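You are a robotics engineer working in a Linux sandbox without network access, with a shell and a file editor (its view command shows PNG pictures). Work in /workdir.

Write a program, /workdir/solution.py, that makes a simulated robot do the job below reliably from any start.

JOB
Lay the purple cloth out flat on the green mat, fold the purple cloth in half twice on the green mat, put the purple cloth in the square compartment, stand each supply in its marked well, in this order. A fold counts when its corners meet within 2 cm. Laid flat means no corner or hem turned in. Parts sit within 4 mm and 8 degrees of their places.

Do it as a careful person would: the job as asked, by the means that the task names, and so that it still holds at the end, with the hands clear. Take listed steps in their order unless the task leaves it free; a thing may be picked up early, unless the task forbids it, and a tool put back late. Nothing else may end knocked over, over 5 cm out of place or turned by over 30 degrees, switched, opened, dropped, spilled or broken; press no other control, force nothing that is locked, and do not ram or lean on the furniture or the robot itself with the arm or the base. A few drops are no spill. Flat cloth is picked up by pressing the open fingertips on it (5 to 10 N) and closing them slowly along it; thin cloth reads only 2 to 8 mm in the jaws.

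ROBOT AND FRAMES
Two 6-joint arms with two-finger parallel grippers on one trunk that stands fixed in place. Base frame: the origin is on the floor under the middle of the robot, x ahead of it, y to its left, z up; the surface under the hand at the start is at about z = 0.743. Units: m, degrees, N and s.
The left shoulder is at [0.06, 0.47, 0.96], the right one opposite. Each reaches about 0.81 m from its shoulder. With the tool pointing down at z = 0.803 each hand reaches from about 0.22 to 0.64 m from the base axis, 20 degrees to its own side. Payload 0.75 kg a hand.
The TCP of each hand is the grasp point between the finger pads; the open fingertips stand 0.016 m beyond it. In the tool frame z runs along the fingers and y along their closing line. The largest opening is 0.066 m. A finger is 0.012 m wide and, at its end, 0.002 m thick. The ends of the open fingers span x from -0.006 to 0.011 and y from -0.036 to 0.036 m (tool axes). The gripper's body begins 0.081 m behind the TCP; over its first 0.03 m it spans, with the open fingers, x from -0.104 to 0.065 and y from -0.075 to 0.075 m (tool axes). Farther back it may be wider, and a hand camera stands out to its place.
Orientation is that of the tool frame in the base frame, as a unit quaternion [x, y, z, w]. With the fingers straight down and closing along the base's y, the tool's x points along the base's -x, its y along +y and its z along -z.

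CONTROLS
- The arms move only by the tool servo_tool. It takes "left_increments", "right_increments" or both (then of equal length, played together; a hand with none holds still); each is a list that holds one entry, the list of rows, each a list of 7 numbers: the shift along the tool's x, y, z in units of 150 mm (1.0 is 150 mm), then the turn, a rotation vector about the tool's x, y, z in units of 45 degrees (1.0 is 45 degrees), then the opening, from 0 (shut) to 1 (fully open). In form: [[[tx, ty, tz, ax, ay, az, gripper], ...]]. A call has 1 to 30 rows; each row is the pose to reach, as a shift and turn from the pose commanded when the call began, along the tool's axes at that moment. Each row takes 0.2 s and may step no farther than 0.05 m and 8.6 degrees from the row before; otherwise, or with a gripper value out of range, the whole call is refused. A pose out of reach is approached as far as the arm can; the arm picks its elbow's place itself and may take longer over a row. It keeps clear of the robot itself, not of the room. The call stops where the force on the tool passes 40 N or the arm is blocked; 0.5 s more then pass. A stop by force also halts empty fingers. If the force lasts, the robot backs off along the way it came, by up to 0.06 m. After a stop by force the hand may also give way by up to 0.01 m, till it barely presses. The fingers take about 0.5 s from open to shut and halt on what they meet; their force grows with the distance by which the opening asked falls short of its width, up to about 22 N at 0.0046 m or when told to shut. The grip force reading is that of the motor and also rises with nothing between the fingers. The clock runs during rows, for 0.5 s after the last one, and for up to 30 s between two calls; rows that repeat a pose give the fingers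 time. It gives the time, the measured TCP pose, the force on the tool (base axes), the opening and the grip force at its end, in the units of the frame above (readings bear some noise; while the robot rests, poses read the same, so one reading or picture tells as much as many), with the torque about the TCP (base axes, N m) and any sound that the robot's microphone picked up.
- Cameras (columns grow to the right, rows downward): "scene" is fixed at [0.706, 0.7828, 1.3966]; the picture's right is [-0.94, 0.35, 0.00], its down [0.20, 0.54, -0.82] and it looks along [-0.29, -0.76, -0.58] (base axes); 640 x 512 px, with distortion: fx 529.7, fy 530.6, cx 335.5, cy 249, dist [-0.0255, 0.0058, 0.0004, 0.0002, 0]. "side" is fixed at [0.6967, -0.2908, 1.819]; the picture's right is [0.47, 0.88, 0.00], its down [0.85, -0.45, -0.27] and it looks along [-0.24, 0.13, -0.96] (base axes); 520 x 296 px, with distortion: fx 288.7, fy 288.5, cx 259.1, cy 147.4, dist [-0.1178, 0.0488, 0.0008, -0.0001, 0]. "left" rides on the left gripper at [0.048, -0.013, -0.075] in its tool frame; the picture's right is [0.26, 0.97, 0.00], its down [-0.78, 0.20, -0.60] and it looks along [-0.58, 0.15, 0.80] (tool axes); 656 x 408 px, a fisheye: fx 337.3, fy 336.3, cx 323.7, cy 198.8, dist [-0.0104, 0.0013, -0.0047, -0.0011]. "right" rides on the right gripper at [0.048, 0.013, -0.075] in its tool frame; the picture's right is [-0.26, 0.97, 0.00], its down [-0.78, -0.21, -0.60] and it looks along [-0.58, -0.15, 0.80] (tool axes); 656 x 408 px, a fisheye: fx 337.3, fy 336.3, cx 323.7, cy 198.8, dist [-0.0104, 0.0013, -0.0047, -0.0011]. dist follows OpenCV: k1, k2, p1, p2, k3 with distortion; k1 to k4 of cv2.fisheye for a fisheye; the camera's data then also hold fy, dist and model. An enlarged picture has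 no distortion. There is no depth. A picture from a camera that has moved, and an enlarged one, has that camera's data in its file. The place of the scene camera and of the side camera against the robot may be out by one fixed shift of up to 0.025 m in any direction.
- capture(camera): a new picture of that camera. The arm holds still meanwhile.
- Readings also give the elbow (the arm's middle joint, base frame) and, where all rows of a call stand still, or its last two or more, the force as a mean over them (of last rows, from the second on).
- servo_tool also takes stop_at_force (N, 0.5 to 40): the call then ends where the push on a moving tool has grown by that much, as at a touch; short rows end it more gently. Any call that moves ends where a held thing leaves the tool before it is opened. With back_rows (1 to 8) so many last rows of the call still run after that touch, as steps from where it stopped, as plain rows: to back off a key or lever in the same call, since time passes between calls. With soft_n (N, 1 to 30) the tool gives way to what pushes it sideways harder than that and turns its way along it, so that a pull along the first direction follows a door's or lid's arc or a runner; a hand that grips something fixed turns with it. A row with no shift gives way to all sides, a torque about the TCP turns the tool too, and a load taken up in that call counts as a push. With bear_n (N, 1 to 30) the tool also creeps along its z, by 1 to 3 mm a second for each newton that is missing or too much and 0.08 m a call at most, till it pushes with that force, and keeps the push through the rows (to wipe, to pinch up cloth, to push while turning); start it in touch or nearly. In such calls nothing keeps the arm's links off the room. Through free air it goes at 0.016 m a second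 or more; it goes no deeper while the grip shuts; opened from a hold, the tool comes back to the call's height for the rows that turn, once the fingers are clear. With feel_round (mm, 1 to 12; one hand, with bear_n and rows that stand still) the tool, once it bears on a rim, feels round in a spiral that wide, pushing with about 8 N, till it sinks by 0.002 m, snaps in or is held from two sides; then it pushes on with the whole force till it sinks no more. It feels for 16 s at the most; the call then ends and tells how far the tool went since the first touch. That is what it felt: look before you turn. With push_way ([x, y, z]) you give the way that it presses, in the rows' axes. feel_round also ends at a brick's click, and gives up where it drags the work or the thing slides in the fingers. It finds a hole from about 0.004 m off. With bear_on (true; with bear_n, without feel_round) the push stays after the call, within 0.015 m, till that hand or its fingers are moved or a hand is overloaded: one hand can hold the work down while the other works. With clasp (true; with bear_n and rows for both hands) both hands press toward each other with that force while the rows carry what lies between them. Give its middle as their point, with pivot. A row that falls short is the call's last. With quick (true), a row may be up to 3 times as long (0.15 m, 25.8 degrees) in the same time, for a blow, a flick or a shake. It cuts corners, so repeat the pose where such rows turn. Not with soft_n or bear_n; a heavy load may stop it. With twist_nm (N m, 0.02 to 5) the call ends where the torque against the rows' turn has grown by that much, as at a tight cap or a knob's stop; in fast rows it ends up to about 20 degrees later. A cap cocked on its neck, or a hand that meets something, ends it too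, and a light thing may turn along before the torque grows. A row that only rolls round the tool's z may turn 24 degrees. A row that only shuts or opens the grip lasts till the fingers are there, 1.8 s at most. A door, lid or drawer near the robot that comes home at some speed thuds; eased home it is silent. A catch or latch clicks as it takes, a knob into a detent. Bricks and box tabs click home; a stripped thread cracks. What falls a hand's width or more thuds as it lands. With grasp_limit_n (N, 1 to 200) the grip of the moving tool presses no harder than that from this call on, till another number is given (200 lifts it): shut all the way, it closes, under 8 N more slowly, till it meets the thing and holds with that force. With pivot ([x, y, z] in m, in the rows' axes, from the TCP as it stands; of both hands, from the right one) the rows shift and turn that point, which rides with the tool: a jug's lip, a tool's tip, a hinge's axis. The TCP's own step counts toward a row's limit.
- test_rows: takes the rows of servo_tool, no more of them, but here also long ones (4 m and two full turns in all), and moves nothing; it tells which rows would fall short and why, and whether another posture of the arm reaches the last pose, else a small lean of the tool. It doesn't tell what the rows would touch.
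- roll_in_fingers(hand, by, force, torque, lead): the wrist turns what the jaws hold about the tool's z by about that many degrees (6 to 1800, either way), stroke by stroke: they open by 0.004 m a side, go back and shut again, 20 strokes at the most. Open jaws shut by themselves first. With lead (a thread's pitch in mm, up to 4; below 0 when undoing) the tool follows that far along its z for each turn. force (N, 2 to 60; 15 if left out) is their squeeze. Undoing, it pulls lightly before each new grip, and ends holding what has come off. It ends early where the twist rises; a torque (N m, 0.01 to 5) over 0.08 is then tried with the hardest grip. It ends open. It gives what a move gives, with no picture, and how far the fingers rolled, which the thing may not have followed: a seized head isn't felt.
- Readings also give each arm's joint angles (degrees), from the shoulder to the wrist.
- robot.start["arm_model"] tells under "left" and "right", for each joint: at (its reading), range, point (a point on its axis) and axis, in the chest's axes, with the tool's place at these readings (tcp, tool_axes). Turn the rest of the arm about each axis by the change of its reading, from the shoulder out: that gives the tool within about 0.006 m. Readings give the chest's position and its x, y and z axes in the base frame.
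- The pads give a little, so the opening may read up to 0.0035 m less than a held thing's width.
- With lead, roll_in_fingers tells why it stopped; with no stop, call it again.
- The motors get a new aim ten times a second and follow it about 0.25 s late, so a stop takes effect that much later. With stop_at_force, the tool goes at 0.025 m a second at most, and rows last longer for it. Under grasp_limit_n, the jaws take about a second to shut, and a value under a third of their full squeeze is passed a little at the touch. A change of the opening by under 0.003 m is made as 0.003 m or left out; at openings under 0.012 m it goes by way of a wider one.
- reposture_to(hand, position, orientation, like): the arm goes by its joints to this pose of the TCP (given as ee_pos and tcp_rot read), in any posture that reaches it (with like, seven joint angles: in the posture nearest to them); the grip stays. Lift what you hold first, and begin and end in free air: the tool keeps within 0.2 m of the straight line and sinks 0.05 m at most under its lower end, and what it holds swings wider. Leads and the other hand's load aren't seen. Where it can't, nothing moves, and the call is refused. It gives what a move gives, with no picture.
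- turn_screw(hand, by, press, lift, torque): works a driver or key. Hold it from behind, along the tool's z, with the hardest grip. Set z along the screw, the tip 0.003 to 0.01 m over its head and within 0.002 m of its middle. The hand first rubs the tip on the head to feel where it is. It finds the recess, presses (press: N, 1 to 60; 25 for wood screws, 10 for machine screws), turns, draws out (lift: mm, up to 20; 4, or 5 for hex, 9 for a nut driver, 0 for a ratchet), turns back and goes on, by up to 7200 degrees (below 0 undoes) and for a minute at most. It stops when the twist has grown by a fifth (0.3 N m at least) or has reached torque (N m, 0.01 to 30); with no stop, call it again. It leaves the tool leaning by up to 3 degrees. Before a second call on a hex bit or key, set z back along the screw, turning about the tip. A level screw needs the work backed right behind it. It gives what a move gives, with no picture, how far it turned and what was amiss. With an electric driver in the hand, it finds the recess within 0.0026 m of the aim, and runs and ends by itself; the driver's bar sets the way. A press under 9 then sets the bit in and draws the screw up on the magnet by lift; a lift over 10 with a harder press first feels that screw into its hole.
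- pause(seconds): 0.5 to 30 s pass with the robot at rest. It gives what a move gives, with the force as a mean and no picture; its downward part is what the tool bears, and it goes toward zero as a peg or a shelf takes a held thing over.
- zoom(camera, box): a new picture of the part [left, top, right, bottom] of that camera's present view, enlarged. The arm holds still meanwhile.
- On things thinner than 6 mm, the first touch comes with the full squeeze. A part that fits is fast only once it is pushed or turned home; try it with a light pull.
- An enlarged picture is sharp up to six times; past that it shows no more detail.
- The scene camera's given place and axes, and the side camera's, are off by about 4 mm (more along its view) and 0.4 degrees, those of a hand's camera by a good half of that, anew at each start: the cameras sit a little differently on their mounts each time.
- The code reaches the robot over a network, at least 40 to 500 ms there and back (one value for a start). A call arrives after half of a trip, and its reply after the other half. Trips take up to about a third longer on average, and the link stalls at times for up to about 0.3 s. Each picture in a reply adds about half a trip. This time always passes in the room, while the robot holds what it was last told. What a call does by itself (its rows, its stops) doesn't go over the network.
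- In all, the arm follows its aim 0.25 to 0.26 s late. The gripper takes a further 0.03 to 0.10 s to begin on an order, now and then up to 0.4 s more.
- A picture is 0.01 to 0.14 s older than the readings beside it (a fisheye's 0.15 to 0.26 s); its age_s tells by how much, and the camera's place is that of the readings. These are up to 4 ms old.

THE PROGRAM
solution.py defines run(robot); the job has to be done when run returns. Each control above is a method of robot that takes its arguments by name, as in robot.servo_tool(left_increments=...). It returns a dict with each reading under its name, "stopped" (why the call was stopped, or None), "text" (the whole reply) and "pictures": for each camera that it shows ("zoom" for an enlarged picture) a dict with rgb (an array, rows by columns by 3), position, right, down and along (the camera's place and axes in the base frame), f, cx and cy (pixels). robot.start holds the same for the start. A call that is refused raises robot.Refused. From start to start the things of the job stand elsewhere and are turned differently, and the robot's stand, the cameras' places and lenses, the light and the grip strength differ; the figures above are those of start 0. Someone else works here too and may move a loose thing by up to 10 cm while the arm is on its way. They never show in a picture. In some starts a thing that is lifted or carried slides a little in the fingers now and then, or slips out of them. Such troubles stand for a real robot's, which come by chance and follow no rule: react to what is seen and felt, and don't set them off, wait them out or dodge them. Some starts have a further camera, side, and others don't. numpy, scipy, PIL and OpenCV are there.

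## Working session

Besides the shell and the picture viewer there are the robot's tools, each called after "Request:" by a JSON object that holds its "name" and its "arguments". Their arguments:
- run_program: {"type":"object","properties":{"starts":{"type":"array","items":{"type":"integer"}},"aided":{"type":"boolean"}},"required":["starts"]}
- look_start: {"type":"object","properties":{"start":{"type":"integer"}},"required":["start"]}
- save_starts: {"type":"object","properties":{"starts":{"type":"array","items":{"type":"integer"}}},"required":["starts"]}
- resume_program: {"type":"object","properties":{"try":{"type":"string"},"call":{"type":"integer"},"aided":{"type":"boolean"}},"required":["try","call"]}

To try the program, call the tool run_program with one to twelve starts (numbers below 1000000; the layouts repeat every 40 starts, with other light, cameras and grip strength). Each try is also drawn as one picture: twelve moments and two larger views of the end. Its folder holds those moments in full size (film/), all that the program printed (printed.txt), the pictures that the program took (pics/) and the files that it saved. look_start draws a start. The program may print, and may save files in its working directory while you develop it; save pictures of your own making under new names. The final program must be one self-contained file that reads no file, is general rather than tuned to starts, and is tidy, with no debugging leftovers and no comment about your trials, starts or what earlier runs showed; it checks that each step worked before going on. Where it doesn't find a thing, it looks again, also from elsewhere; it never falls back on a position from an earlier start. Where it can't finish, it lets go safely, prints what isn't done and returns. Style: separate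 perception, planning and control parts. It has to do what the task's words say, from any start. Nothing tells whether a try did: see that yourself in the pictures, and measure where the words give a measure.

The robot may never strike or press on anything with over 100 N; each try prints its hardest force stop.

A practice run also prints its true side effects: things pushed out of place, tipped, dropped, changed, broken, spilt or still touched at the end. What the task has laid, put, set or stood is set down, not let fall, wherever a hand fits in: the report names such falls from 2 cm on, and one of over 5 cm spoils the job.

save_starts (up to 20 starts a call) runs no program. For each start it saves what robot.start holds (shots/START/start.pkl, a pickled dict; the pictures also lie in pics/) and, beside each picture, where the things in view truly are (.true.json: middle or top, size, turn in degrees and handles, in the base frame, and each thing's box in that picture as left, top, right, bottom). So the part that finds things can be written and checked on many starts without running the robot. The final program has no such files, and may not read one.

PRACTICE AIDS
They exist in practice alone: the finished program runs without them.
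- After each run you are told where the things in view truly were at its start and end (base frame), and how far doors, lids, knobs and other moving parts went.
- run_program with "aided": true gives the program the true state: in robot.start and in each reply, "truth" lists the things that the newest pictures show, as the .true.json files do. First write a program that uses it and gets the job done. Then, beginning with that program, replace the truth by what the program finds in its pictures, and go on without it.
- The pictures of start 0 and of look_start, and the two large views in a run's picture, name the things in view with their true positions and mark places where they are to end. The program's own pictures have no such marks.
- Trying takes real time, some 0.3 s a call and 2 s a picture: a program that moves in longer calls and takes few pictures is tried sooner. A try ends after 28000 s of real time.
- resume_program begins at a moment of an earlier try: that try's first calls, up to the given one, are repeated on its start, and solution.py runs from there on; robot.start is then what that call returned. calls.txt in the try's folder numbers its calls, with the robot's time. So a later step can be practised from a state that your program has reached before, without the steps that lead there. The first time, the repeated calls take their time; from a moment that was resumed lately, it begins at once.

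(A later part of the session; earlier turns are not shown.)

View /workdir/pics/all_scene.png

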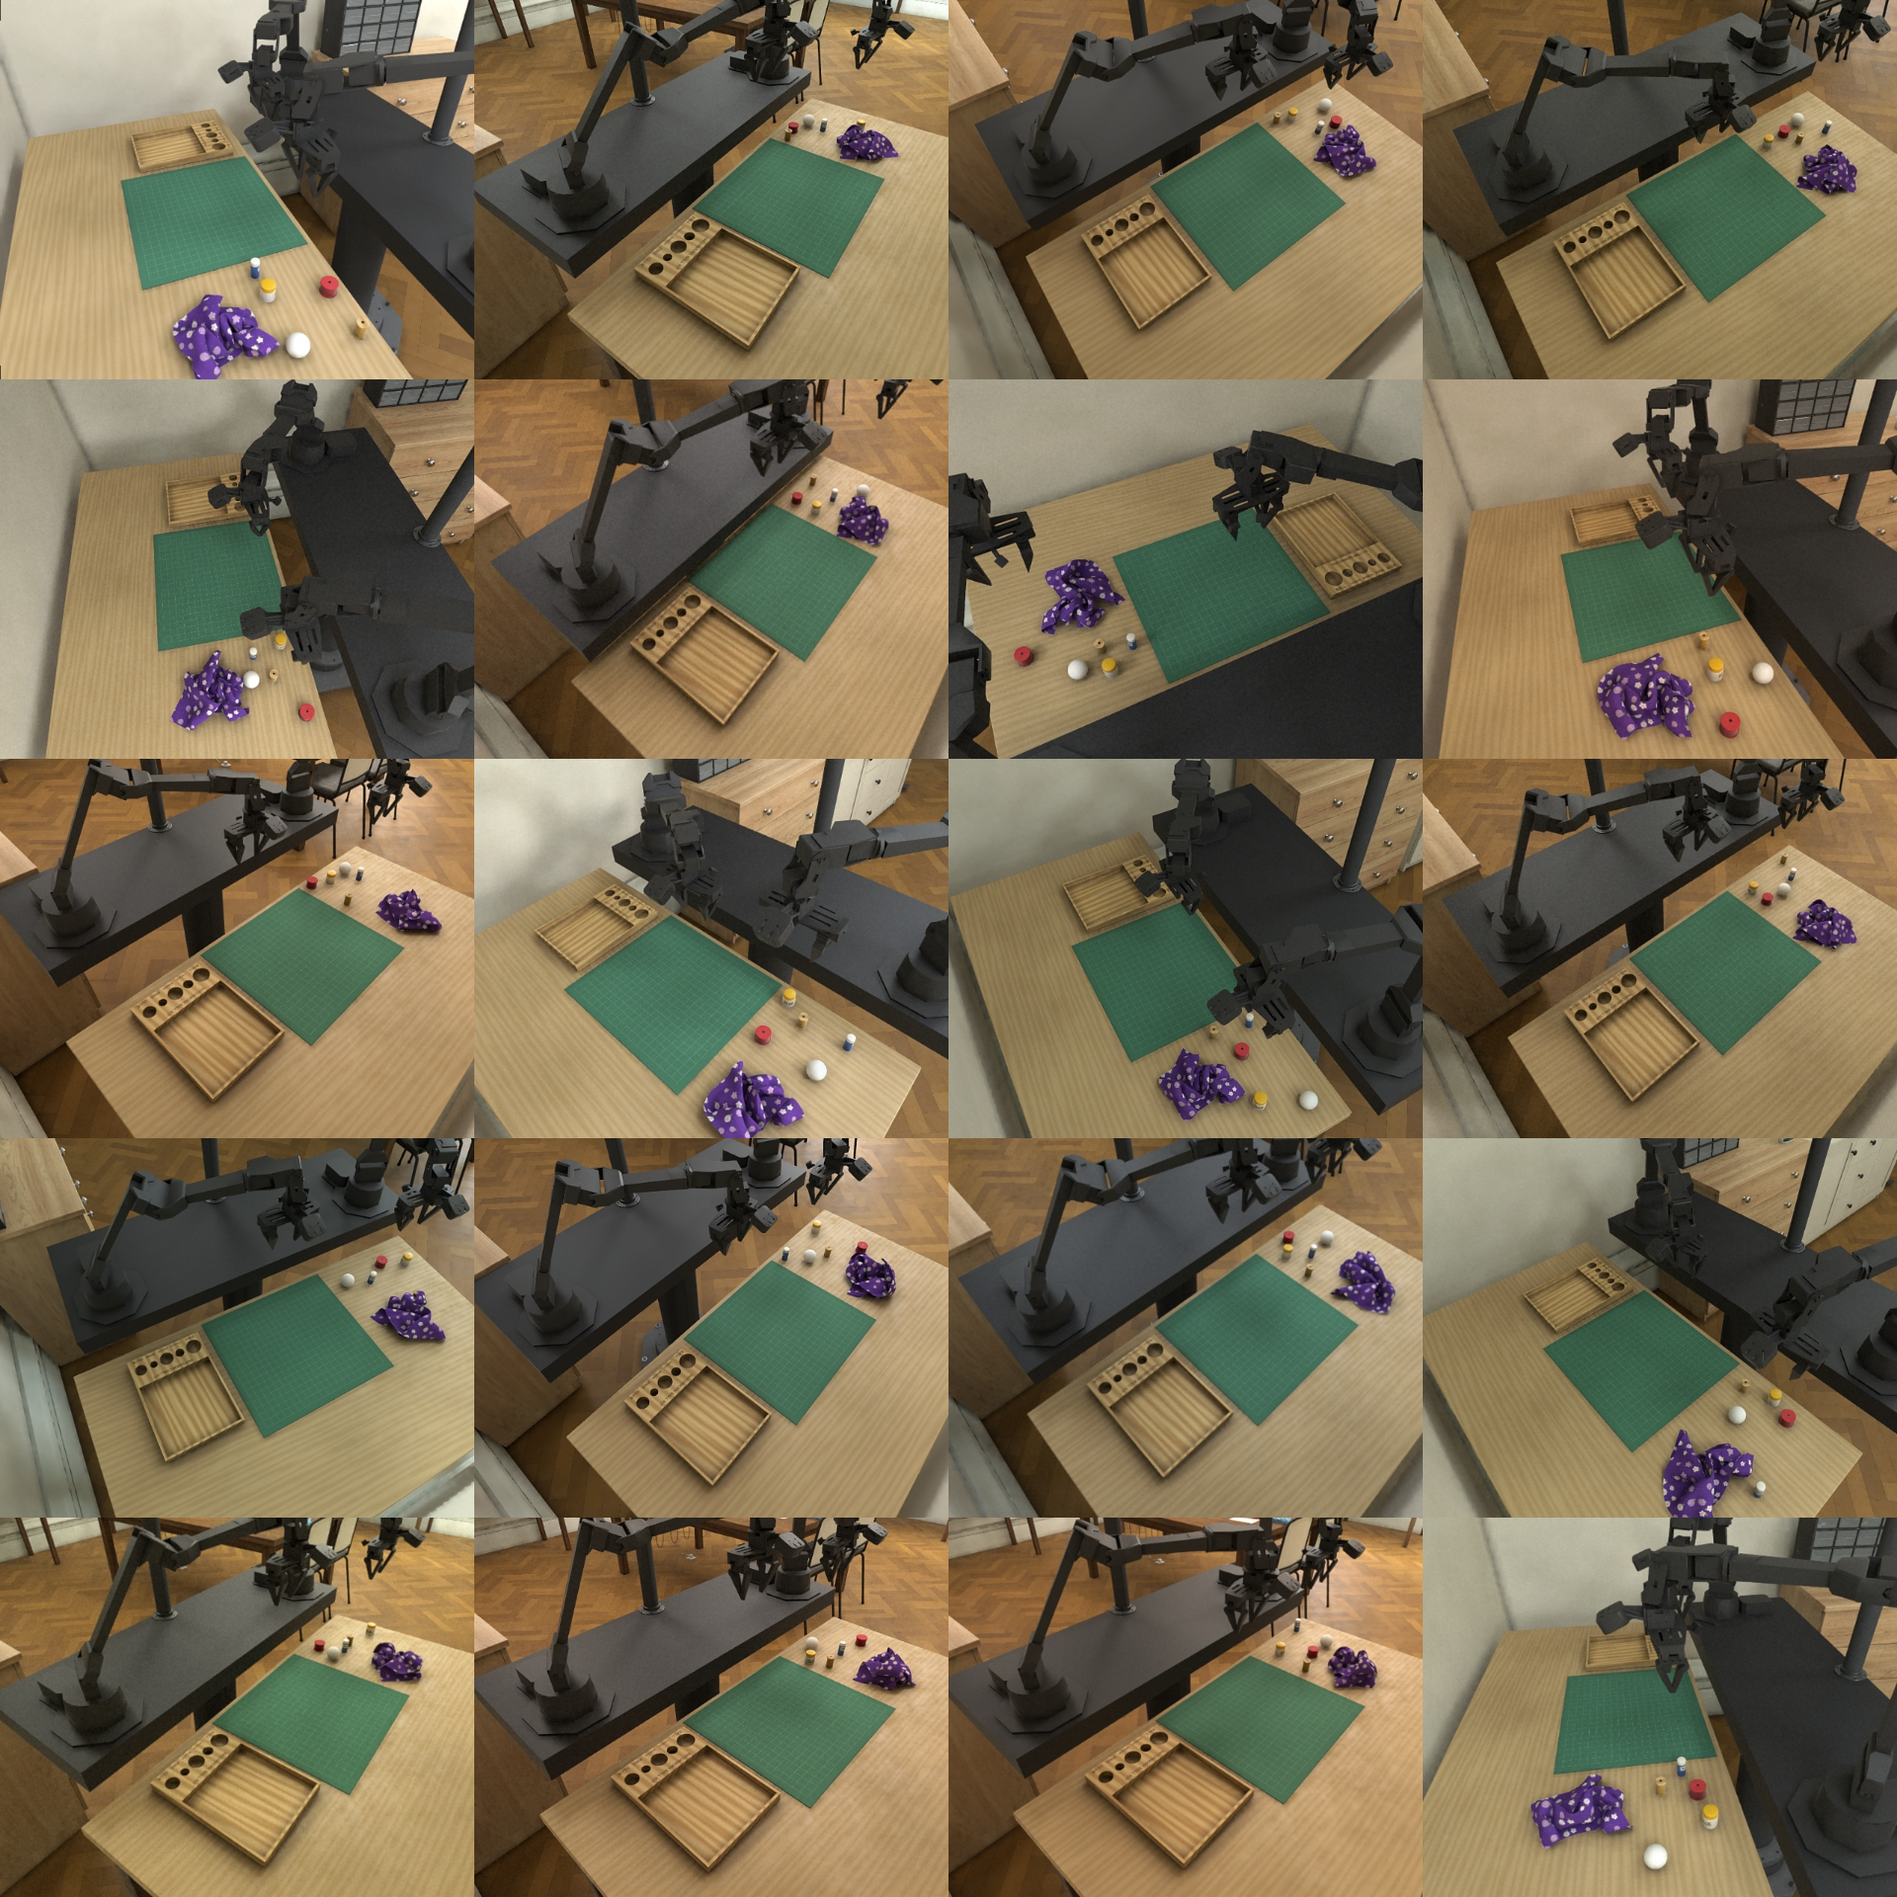

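View /workdir/pics/all_side.png

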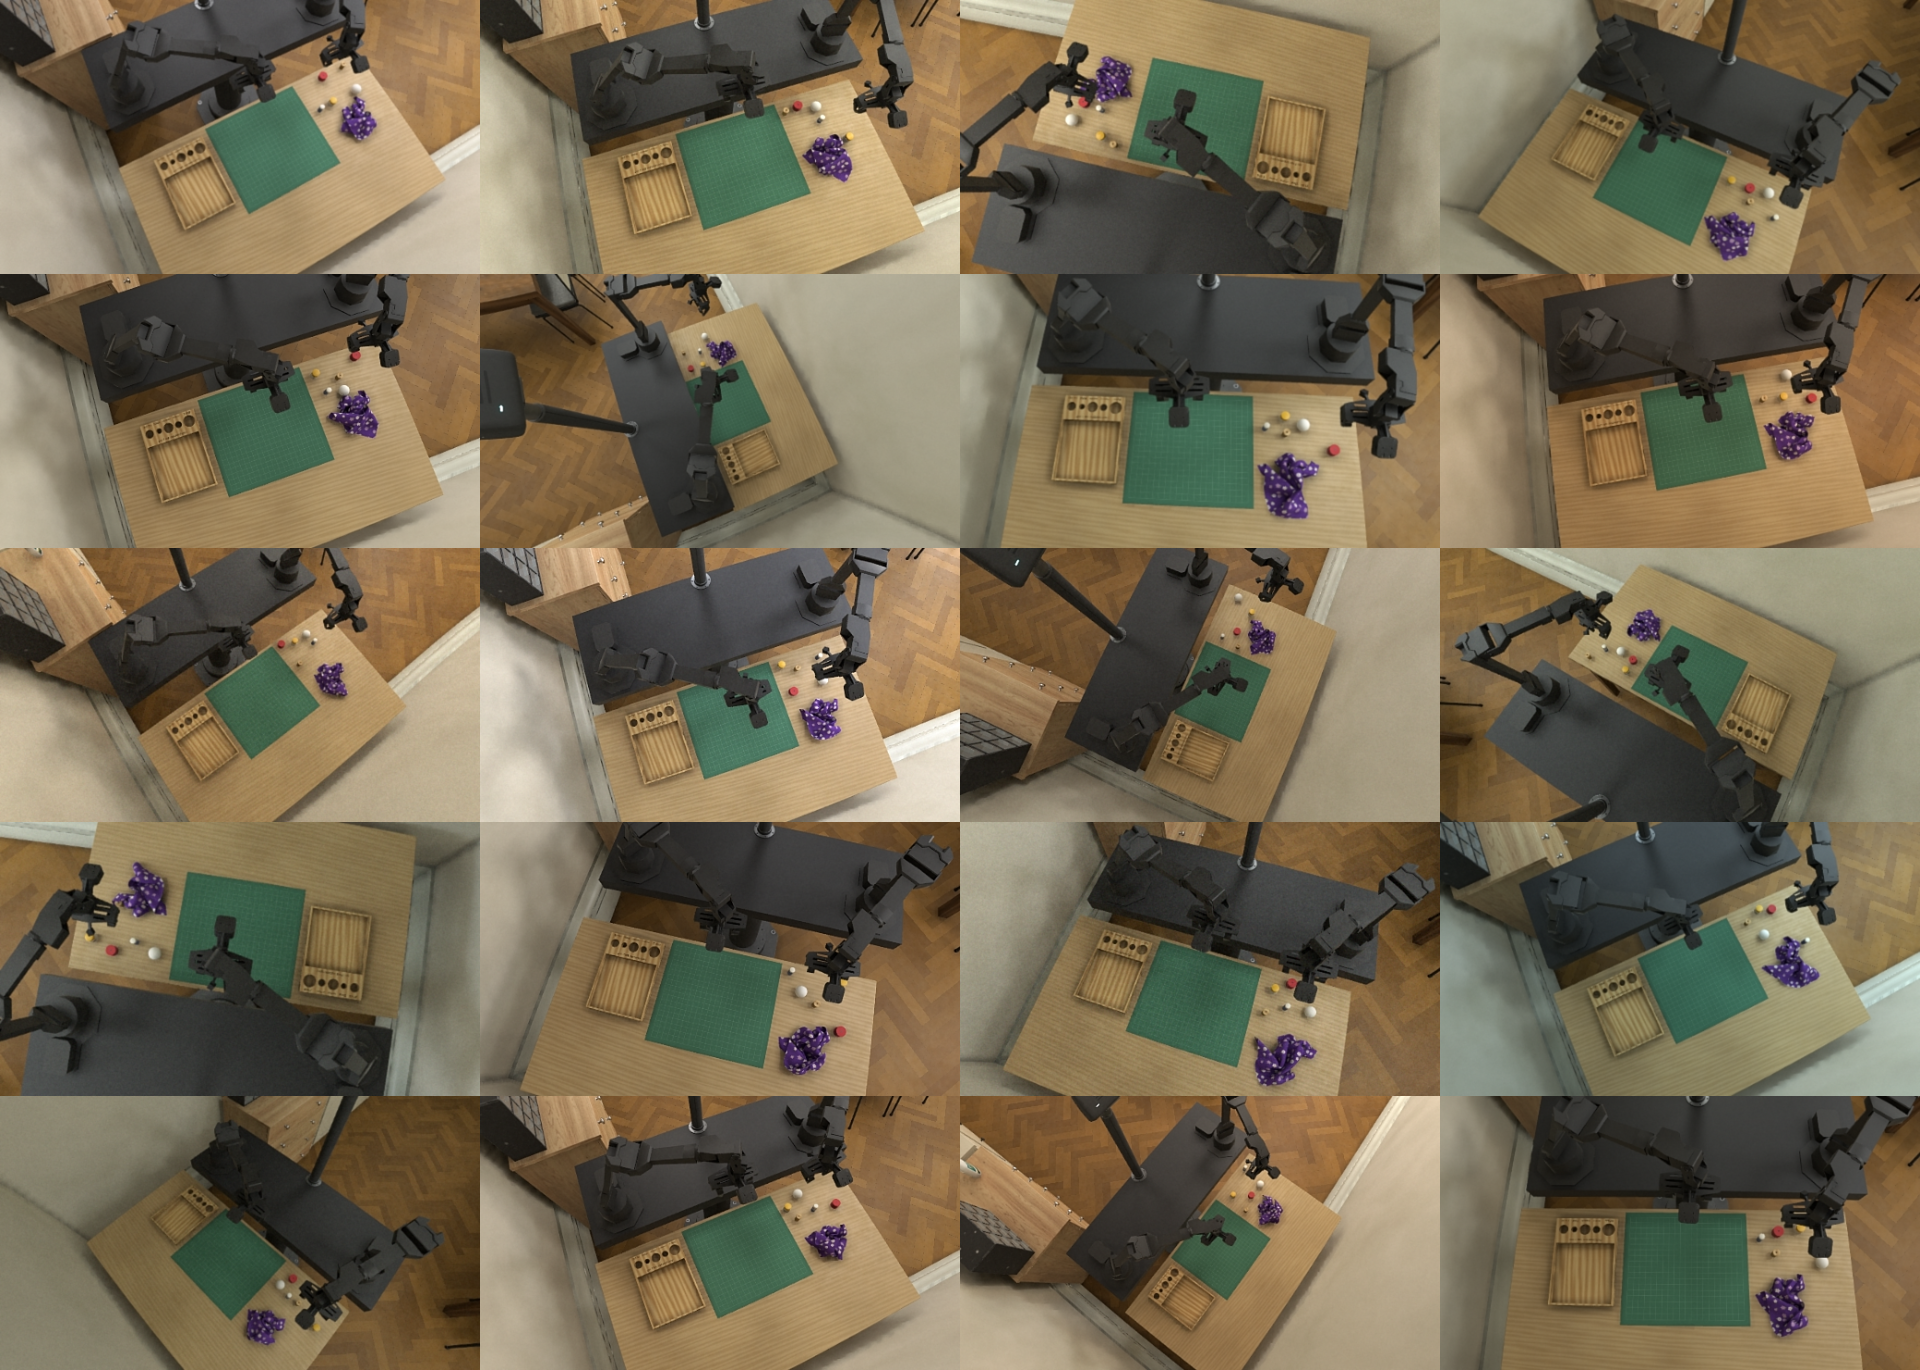

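```bash
cd /workdir; python3 -c "import mujoco; print(mujoco.__version__)"; cat > solution.py <<'E'
import numpy as np, pickle, time
from scipy.spatial.transform import Rotation as Rot

def run(robot):
    log=[]
    cmd={h:(np.array(robot.start[h+'_ee_pos']),Rot.from_quat(robot.start[h+'_tcp_rot'])) for h in('left','right')}
    grip={'left':1.0,'right':1.0}
    def down(yaw=0,tilt=0):
        return Rot.from_euler('z',yaw,degrees=True)*Rot.from_euler('y',180-tilt,degrees=True)
    def move(h,p,R=None,g=None,step=0.04,**kw):
        p0,R0=cmd[h]; p=np.array(p,float); R=R0 if R is None else R
        g=grip[h] if g is None else g
        d=R0.inv().apply(p-p0); rv=(R0.inv()*R).as_rotvec(degrees=True)
        n=int(max(np.linalg.norm(d)/step,np.linalg.norm(rv)/8))+1
        rows=[[*(d*k/n/0.15),*(rv*k/n/45),g] for k in range(1,n+1)]
        rows=[[float(x) for x in r] for r in rows]
        t=time.time()
        r=robot.servo_tool(**{h+'_increments':[rows]},**kw)
        cmd[h]=(p,R); grip[h]=g
        print('MOVE',h,p,n,'real',round(time.time()-t,2),'pics',list(r['pictures'])); print(r['text']); print(r.keys())
        return r
    def cap(c):
        t=time.time(); r=robot.capture(camera=c); print('cap',c,round(time.time()-t,2)); print(r['text'][:1500]); print([t for t in r.get('truth',[]) if 'cloth' in t['name']]);return r
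    def zoom(c,b):
        t=time.time(); r=robot.zoom(camera=c,box=b); print('zoom',c,round(time.time()-t,2)); print(r['text'][:600]); print({k:(v if k!='rgb' else v.shape) for k,v in r['pictures']['zoom'].items()}); return r
    cl=[t for t in robot.start['truth'] if 'cloth' in t['name']][0]
    print(cl)
    zoom('scene',[470,150,590,240])
    zoom('scene',[200,280,340,390])
    zoom('side',[330,130,420,210])
    move('right',[0.33,-0.395,0.85],down())
    cap('right')
    zoom('right',[200,20,460,200])
    c=np.array(cl['centre'])
    move('left',[c[0],c[1],0.88],down())
    cap('left')
    move('left',[c[0],c[1],0.775],step=0.02)
    move('left',[c[0],c[1],0.775],g=0)
    cap('left')
    move('left',[c[0],c[1],1.12])
    cap('scene')
    move('left',[0.42,0.0,1.12],down(-45,30))
    cap('scene');cap('left');cap('side')
E
```

```text
3.10.0
```

Request:
{"name": "run_program", "arguments": {"starts": [1], "aided": true}}

```text
start 1: the program ran to its end; ended at 14 s after 17 calls; force stops 0; side effects: kit crepe is still touched; picture: runs/002_start1/film.png
truly, at the start (base frame, m): purple cloth middle [0.511, 0.307, 0.759], its own corners [[0.429, 0.35, 0.741], [0.479, 0.272, 0.741], [0.472, 0.205, 0.741], [0.633, 0.333, 0.743]], 22% lying open; green mat top [0.425, -0.04, 0.743], turned -90.0 degrees; square compartment top [0.452, -0.395, 0.745], turned -90.0 degrees; small foam ball middle [0.295, 0.341, 0.762], turned 97.0 degrees; small glue pot middle [0.466, 0.413, 0.761], turned -123.0 degrees; blue pin tube middle [0.356, 0.336, 0.764], turned 62.0 degrees; red ribbon roll middle [0.268, 0.268, 0.755], turned 174.0 degrees; gold thread bobbin middle [0.28, 0.205, 0.76], turned 173.0 degrees
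truly, at the end (base frame, m): purple cloth middle [0.429, 0.005, 1.049], its own corners [[0.437, 0.093, 0.967], [0.386, -0.016, 0.911], [0.368, 0.012, 1.018], [0.483, -0.05, 0.992]], 13% lying open; green mat top [0.425, -0.04, 0.743], turned -90.0 degrees; square compartment top [0.452, -0.395, 0.745], turned -90.0 degrees; small foam ball middle [0.295, 0.341, 0.762], turned 97.0 degrees; small glue pot middle [0.466, 0.413, 0.761], turned -123.0 degrees; blue pin tube middle [0.356, 0.336, 0.764], turned 62.0 degrees; red ribbon roll middle [0.268, 0.268, 0.755], turned 174.0 degrees; gold thread bobbin middle [0.28, 0.205, 0.76], turned 173.0 degrees; wooden kit case middle [0.41, -0.395, 0.752], turned -90.0 degrees
e cloth', 'centre': [0.501, 0.318, 1.057], 'corners': [[0.579, 0.283, 1.051], [0.543, 0.378, 1.009], [0.419, 0.361, 1.033], [0.456, 0.251, 0.958]], 'top_z': 1.129, 'own_corners': [[0.462, 0.402, 1.003], [0.45, 0.263, 0.934], [0.433, 0.273, 1.05], [0.569, 0.323, 0.979]], 'lies_open': 0.14}]
MOVE left [0.42 0.   1.12] 9 real 14.98 pics []
time: 13.8
left_ee_pos: [0.4186, 0.0018, 1.1183]
left_tcp_rot: [0.367, 0.895, -0.094, 0.235]
left_force: [-4.3, 7.6, -5.2]
left_ft_torque: [0.06, 0.09, 0.05]
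left_opening: 0.0025
left_grip_force: 32.8
left_joint angles: [54.2, 34.0, 0.0, 33.1, -5.0, 84.1, 8.7]
left_elbow: [0.187, 0.294, 1.176]
right_ee_pos: [0.3296, -0.3913, 0.8521]
right_tcp_rot: [0.0, 1.0, 0.007, 0.003]
right_force: [0.1, -0.1, 1.6]
right_ft_torque: [-0.05, 0.07, 0.01]
right_opening: 0.0661
right_grip_force: 0.1
right_joint angles: [15.7, 0.6, 0.0, 133.2, 1.0, 45.7, 15.0]
right_elbow: [0.1201, -0.4529, 1.2589]
left joints allow a turn about the tool's z of: [180.0, -160.0]
chest position: [-0.0001, -0.0002, 0.9602]
chest axes: [[1.0, 0.0, 0.0], [0.0, 1.0, 0.0], [0.0, 0.0, 1.0]]
dict_keys(['stopped', 'text', 'time', 'left_ee_pos', 'left_tcp_rot', 'left_force', 'left_ft_torque', 'left_opening', 'left_grip_force', 'left_joint angles', 'left_elbow', 'right_ee_pos', 'right_tcp_rot', 'right_force', 'right_ft_torque', 'right_opening', 'right_grip_force', 'right_joint angles', 'right_elbow', "left joints allow a turn about the tool's z of", 'chest position', 'chest axes', 'truth', 'pictures'])
cap scene 1.67
taken
[{'name': 'purple cloth', 'centre': [0.426, 0.002, 1.048], 'corners': [[0.499, 0.027, 1.013], [0.356, 0.057, 0.996], [0.373, -0.042, 0.918], [0.474, -0.069, 1.056]], 'top_z': 1.125, 'own_corners': [[0.409, 0.084, 0.963], [0.373, -0.042, 0.918], [0.364, 0.005, 1.02], [0.484, -0.048, 0.991]], 'lies_open': 0.14}]
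cap left 1.73
taken
[{'name': 'purple cloth', 'centre': [0.428, 0.005, 1.049], 'corners': [[0.504, 0.014, 1.012], [0.414, 0.095, 0.969], [0.346, 0.051, 0.998], [0.445, -0.072, 1.083]], 'top_z': 1.126, 'own_corners': [[0.414, 0.095, 0.969], [0.391, -0.02, 0.911], [0.368, 0.01, 1.018], [0.491, -0.049, 0.993]], 'lies_open': 0.13}]
cap side 1.13
taken
[{'name': 'purple cloth', 'centre': [0.429, 0.006, 1.049], 'corners': [[0.503, 0.01, 1.011], [0.43, 0.099, 0.971], [0.35, 0.058, 0.999], [0.442, -0.073, 1.084]], 'top_z': 1.126, 'own_corners': [[0.43, 0.099, 0.971], [0.39, -0.01, 0.91], [0.369, 0.013, 1.018], [0.485, -0.052, 0.993]], 'lies_open': 0.13}]
```

```bash
cd /workdir; ls; ls -R tries | head -60
```

```text
pics
runs
shots
solution.py
start0
t0.pyls: cannot access 'tries': No such file or directory
```

```bash
cd /workdir; ls -R runs/002_start1; cat runs/002_start1/calls.txt; grep -v -e '^chest' -e dict_keys -e elbow -e ft_torque runs/002_start1/printed.txt | cut -c1-420 | head -90
```

```text
runs/002_start1:
calls.txt
film
film.png
pics
printed.txt
solution.py

runs/002_start1/film:
00_0s.png
01_0s.png
02_5s.png
03_5s.png
04_11s.png
05_11s.png
06_11s.png
07_11s.png
08_14s.png
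09_14s.png
10_14s.png
11_14s.png

runs/002_start1/pics:
000_left.json
000_left.png
000_right.json
000_right.png
000_scene.json
000_scene.png
000_side.json
000_side.png
001_zoom.json
001_zoom.png
002_zoom.json
002_zoom.png
003_zoom.json
003_zoom.png
005_right.json
005_right.png
006_zoom.json
006_zoom.png
008_left.json
008_left.png
012_left.json
012_left.png
015_scene.json
015_scene.png
017_scene.json
017_scene.png
018_left.json
018_left.png
019_side.json
019_side.png
1 0.1 s zoom
2 0.2 s zoom
3 0.3 s zoom
4 3.1 s servo_tool
5 3.2 s capture
6 3.4 s zoom
7 5.0 s servo_tool
8 5.1 s capture
9 6.9 s servo_tool
10 8.7 s servo_tool
11 8.8 s capture
12 11.2 s servo_tool
13 11.3 s capture
14 13.8 s servo_tool
15 13.8 s capture
16 14.0 s capture
17 14.1 s capture
{'name': 'purple cloth', 'centre': [0.511, 0.307, 0.759], 'corners': [[0.633, 0.333, 0.743], [0.587, 0.382, 0.745], [0.43, 0.362, 0.744], [0.472, 0.205, 0.741]], 'top_z': 0.794, 'own_corners': [[0.429, 0.35, 0.741], [0.479, 0.272, 0.741], [0.472, 0.205, 0.741], [0.633, 0.333, 0.743]], 'lies_open': 0.22}
zoom scene 1.47
5.26 times; it has an f, cx and cy of its own
{'position': array([ 0.7056, -0.7898,  1.3993]), 'right': array([0.8208, 0.5712, 0.    ]), 'down': array([ 0.3659, -0.5258, -0.7679]), 'along': array([-0.4386,  0.6303, -0.6405]), 'f': 2522.6, 'cx': -709.2, 'cy': 541.7, 'age_s': 0.075, 'rgb': (512, 640, 3)}
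zoom scene 1.06
4.55 times; it has an f, cx and cy of its own
{'position': array([ 0.7056, -0.7898,  1.3993]), 'right': array([0.8208, 0.5712, 0.    ]), 'down': array([ 0.3659, -0.5258, -0.7679]), 'along': array([-0.4386,  0.6303, -0.6405]), 'f': 2183.4, 'cx': 619.6, 'cy': -136.3, 'age_s': 0.085, 'rgb': (512, 640, 3)}
zoom side 0.59
3.57 times; it has an f, cx and cy of its own
{'position': array([ 0.644 , -0.2026,  1.8212]), 'right': array([0.308 , 0.9514, 0.    ]), 'down': array([ 0.9035, -0.2925, -0.3132]), 'along': array([-0.298 ,  0.0965, -0.9497]), 'f': 1089.8, 'cx': -164.8, 'cy': 64.2, 'age_s': 0.085, 'rgb': (295, 520, 3)}
MOVE right [ 0.33  -0.395  0.85 ] 11 real 2.8 pics []
time: 3.1
left_ee_pos: [0.4284, 0.3829, 1.0005]
left_tcp_rot: [0.0, 1.0, -0.001, -0.006]
left_force: [-0.8, -0.3, 0.0]
left_opening: 0.0661
left_grip_force: 0.0
left_joint angles: [13.2, 5.0, 0.0, 95.2, 0.3, 80.4, 13.1]
right_ee_pos: [0.3311, -0.3899, 0.8546]
right_tcp_rot: [-0.001, 1.0, 0.008, 0.005]
right_force: [0.3, -0.2, 2.8]
right_opening: 0.0661
right_grip_force: 0.1
right_joint angles: [16.0, 0.3, 0.0, 132.8, 0.9, 46.1, 15.2]
right joints allow a turn about the tool's z of: [160.0, -190.0]
cap right 1.52
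taken
[{'name': 'purple cloth', 'centre': [0.511, 0.307, 0.759], 'corners': [[0.633, 0.333, 0.743], [0.587, 0.382, 0.745], [0.43, 0.362, 0.744], [0.472, 0.205, 0.741]], 'top_z': 0.794, 'own_corners': [[0.429, 0.35, 0.741], [0.479, 0.272, 0.741], [0.472, 0.205, 0.741], [0.633, 0.333, 0.743]], 'lies_open': 0.22}]
zoom right 1.36
2.13 times; it has an f, cx and cy of its own
{'position': array([ 0.2833, -0.3793,  0.928 ]), 'right': array([0.2549, 0.9669, 0.0164]), 'down': array([ 0.7695, -0.2131,  0.602 ]), 'along': array([ 0.5855, -0.1408, -0.7983]), 'f': 720.1, 'cx': 310.0, 'cy': 554.2, 'age_s': 0.201, 'rgb': (656, 656, 3)}
MOVE left [0.511 0.307 0.88 ] 5 real 1.52 pics []
time: 5.0
left_ee_pos: [0.5082, 0.3091, 0.8827]
left_tcp_rot: [-0.002, 1.0, 0.002, -0.003]
left_force: [-6.1, 2.9, 0.6]
left_opening: 0.0661
left_grip_force: 0.1
left_joint angles: [19.8, 29.2, 0.0, 82.4, 0.0, 68.8, 19.9]
right_ee_pos: [0.3308, -0.3909, 0.8532]
right_tcp_rot: [0.0, 1.0, 0.008, 0.004]
right_force: [0.3, -0.1, 2.0]
right_opening: 0.0661
right_grip_force: 0.0
right_joint angles: [15.8, 0.5, 0.0, 133.0, 1.0, 45.8, 15.0]
left joints allow a turn about the tool's z of: [190.0, -150.0]
cap left 1.46
taken
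[{'name': 'purple cloth', 'centre': [0.511, 0.307, 0.759], 'corners': [[0.633, 0.333, 0.743], [0.587, 0.382, 0.745], [0.43, 0.362, 0.744], [0.472, 0.205, 0.741]], 'top_z': 0.794, 'own_corners': [[0.429, 0.35, 0.741], [0.479, 0.272, 0.741], [0.472, 0.205, 0.741], [0.633, 0.333, 0.743]], 'lies_open': 0.22}]
MOVE left [0.511 0.307 0.775] 6 real 3.79 pics []
time: 6.9
left_ee_pos: [0.5153, 0.3066, 0.7819]
left_tcp_rot: [-0.002, 1.0, -0.001, 0.004]
left_force: [0.4, 0.2, 1.6]
left_opening: 0.0661
left_grip_force: 0.2
left_joint angles: [19.8, 39.5, 0.0, 85.5, -0.1, 54.7, 20.0]
right_ee_pos: [0.3304, -0.391, 0.8528]
right_tcp_rot: [0.0, 1.0, 0.007, 0.004]
right_force: [0.3, 0.7, 2.6]
right_opening: 0.0661
right_grip_force: 0.0
right_joint angles: [15.8, 0.5, 0.0, 133.1, 1.0, 45.8, 15.0]
left joints allow a turn about the tool's z of: [190.0, -150.0]
MOVE left [0.511 0.307 0.775] 1 real 8.24 pics []
time: 8.7
left_ee_pos: [0.5138, 0.3066, 0.7786]
left_tcp_rot: [-0.001, 1.0, -0.002, 0.005]
left_force: [0.8, 0.3, 1.0]
left_mean force: [0.37, 0.04, 1.52]
left_opening: 0.0027
left_grip_force: 32.6
left_joint angles: [19.8, 39.5, 0.0, 86.2, 0.0, 53.8, 19.9]
right_ee_pos: [0.3301, -0.391, 0.8526]
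right_tcp_rot: [0.0, 1.0, 0.007, 0.003]
right_force: [0.0, 1.0, 2.9]
right_mean force: [0.22, 0.07, 2.26]
right_opening: 0.0661
right_grip_force: 0.0
right_joint angles: [15.8, 0.5, 0.0, 133.1, 1.0, 45.8, 15.0]
left joints allow a turn about the tool's z of: [190.0, -150.0]
cap left 1.8
taken
[{'name': 'purple cloth', 'centre': [0.509, 0.312, 0.757], 'corners': [[0.559, 0.241, 0.756], [0.632, 0.344, 0.743], [0.432, 0.368, 0.753], [0.446, 0.239, 0.757]], 'top_z': 0.793, 'own_corners': [[0.429, 0.348, 0.741], [0.477, 0.274, 0.741], [0.446, 0.239, 0.757], [0.632, 0.344, 0.743]], 'lies_open': 0.21}]
MOVE left [0.511 0.307 1.12 ] 9 real 12.04 pics []
time: 11.2
left_ee_pos: [0.5105, 0.3074, 1.121]
left_tcp_rot: [-0.001, 1.0, -0.001, 0.004]
left_force: [-6.2, 3.5, -4.8]
left_opening: 0.0027
```

View /workdir/runs/002_start1/film.png

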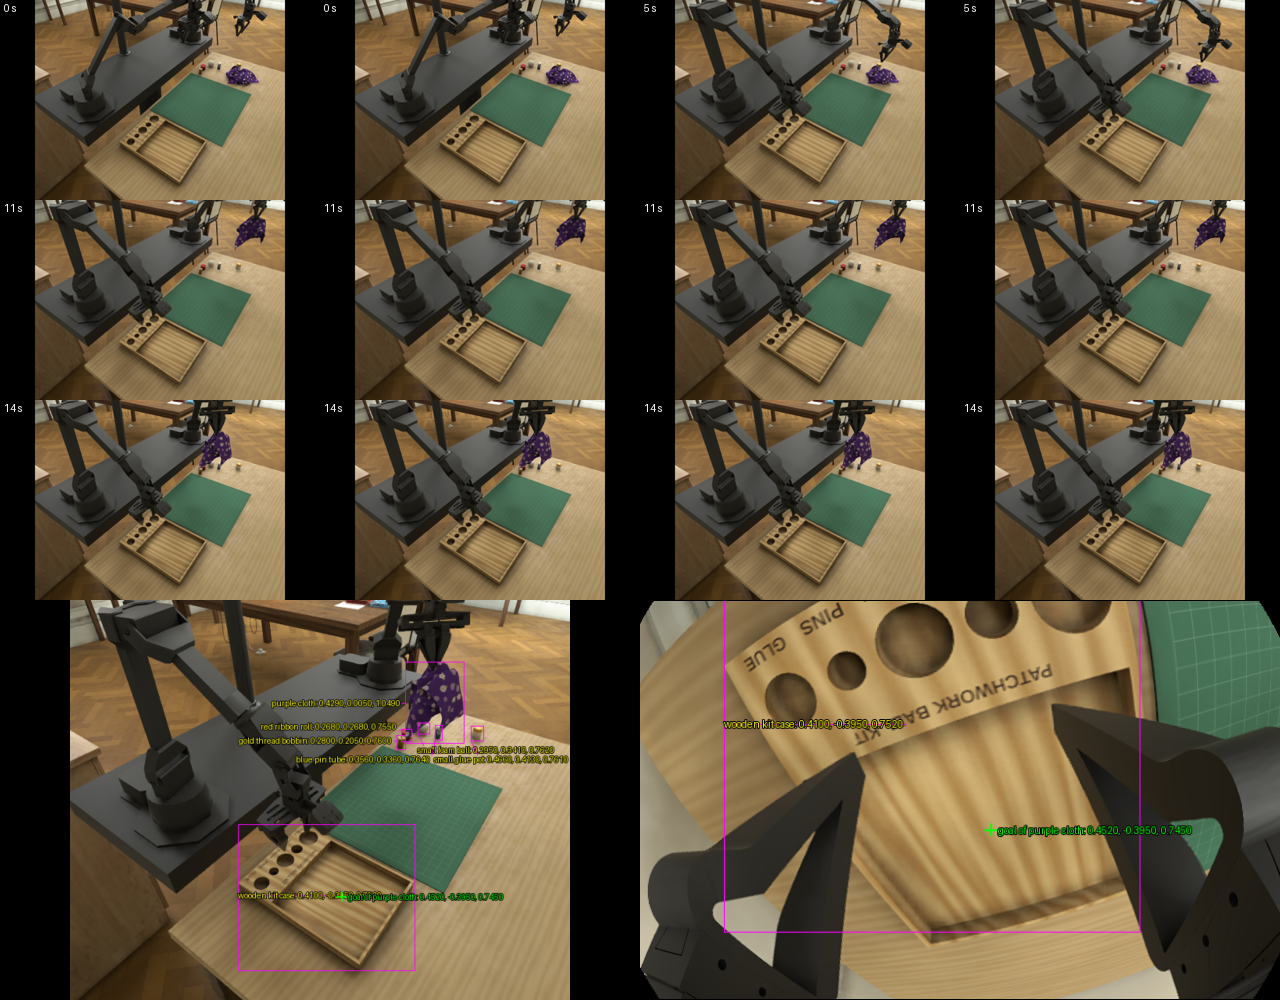

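```bash
cd /workdir; cat > mont.py <<'E'
import sys,cv2,numpy as np,os
def mont(files,out,cols=3,w=640,h=512):
    ims=[]
    for f in files:
        im=cv2.imread(f) if isinstance(f,str) else f
        s=min(w/im.shape[1],h/im.shape[0]); im=cv2.resize(im,None,fx=s,fy=s,interpolation=cv2.INTER_AREA if s<1 else cv2.INTER_CUBIC)
        c=np.zeros((h,w,3),np.uint8); c[:im.shape[0],:im.shape[1]]=im[:h,:w]
        if isinstance(f,str): cv2.putText(c,os.path.basename(f)[:-4],(3,14),0,0.5,(0,255,255),1)
        ims.append(c)
    while len(ims)%cols: ims.append(np.zeros((h,w,3),np.uint8))
    cv2.imwrite(out,np.vstack([np.hstack(ims[i:i+cols]) for i in range(0,len(ims),cols)]))
if __name__=='__main__':
    mont(sys.argv[4:],'pics/m.png',int(sys.argv[1]),int(sys.argv[2]),int(sys.argv[3]))
E
cd /workdir; P=runs/002_start1/pics; python3 mont.py 3 640 512 $P/00{1,2,3,6}_zoom.png $P/008_left.png $P/012_left.png $P/017_scene.png $P/018_left.png $P/019_side.png
```

```text
(no output)
```

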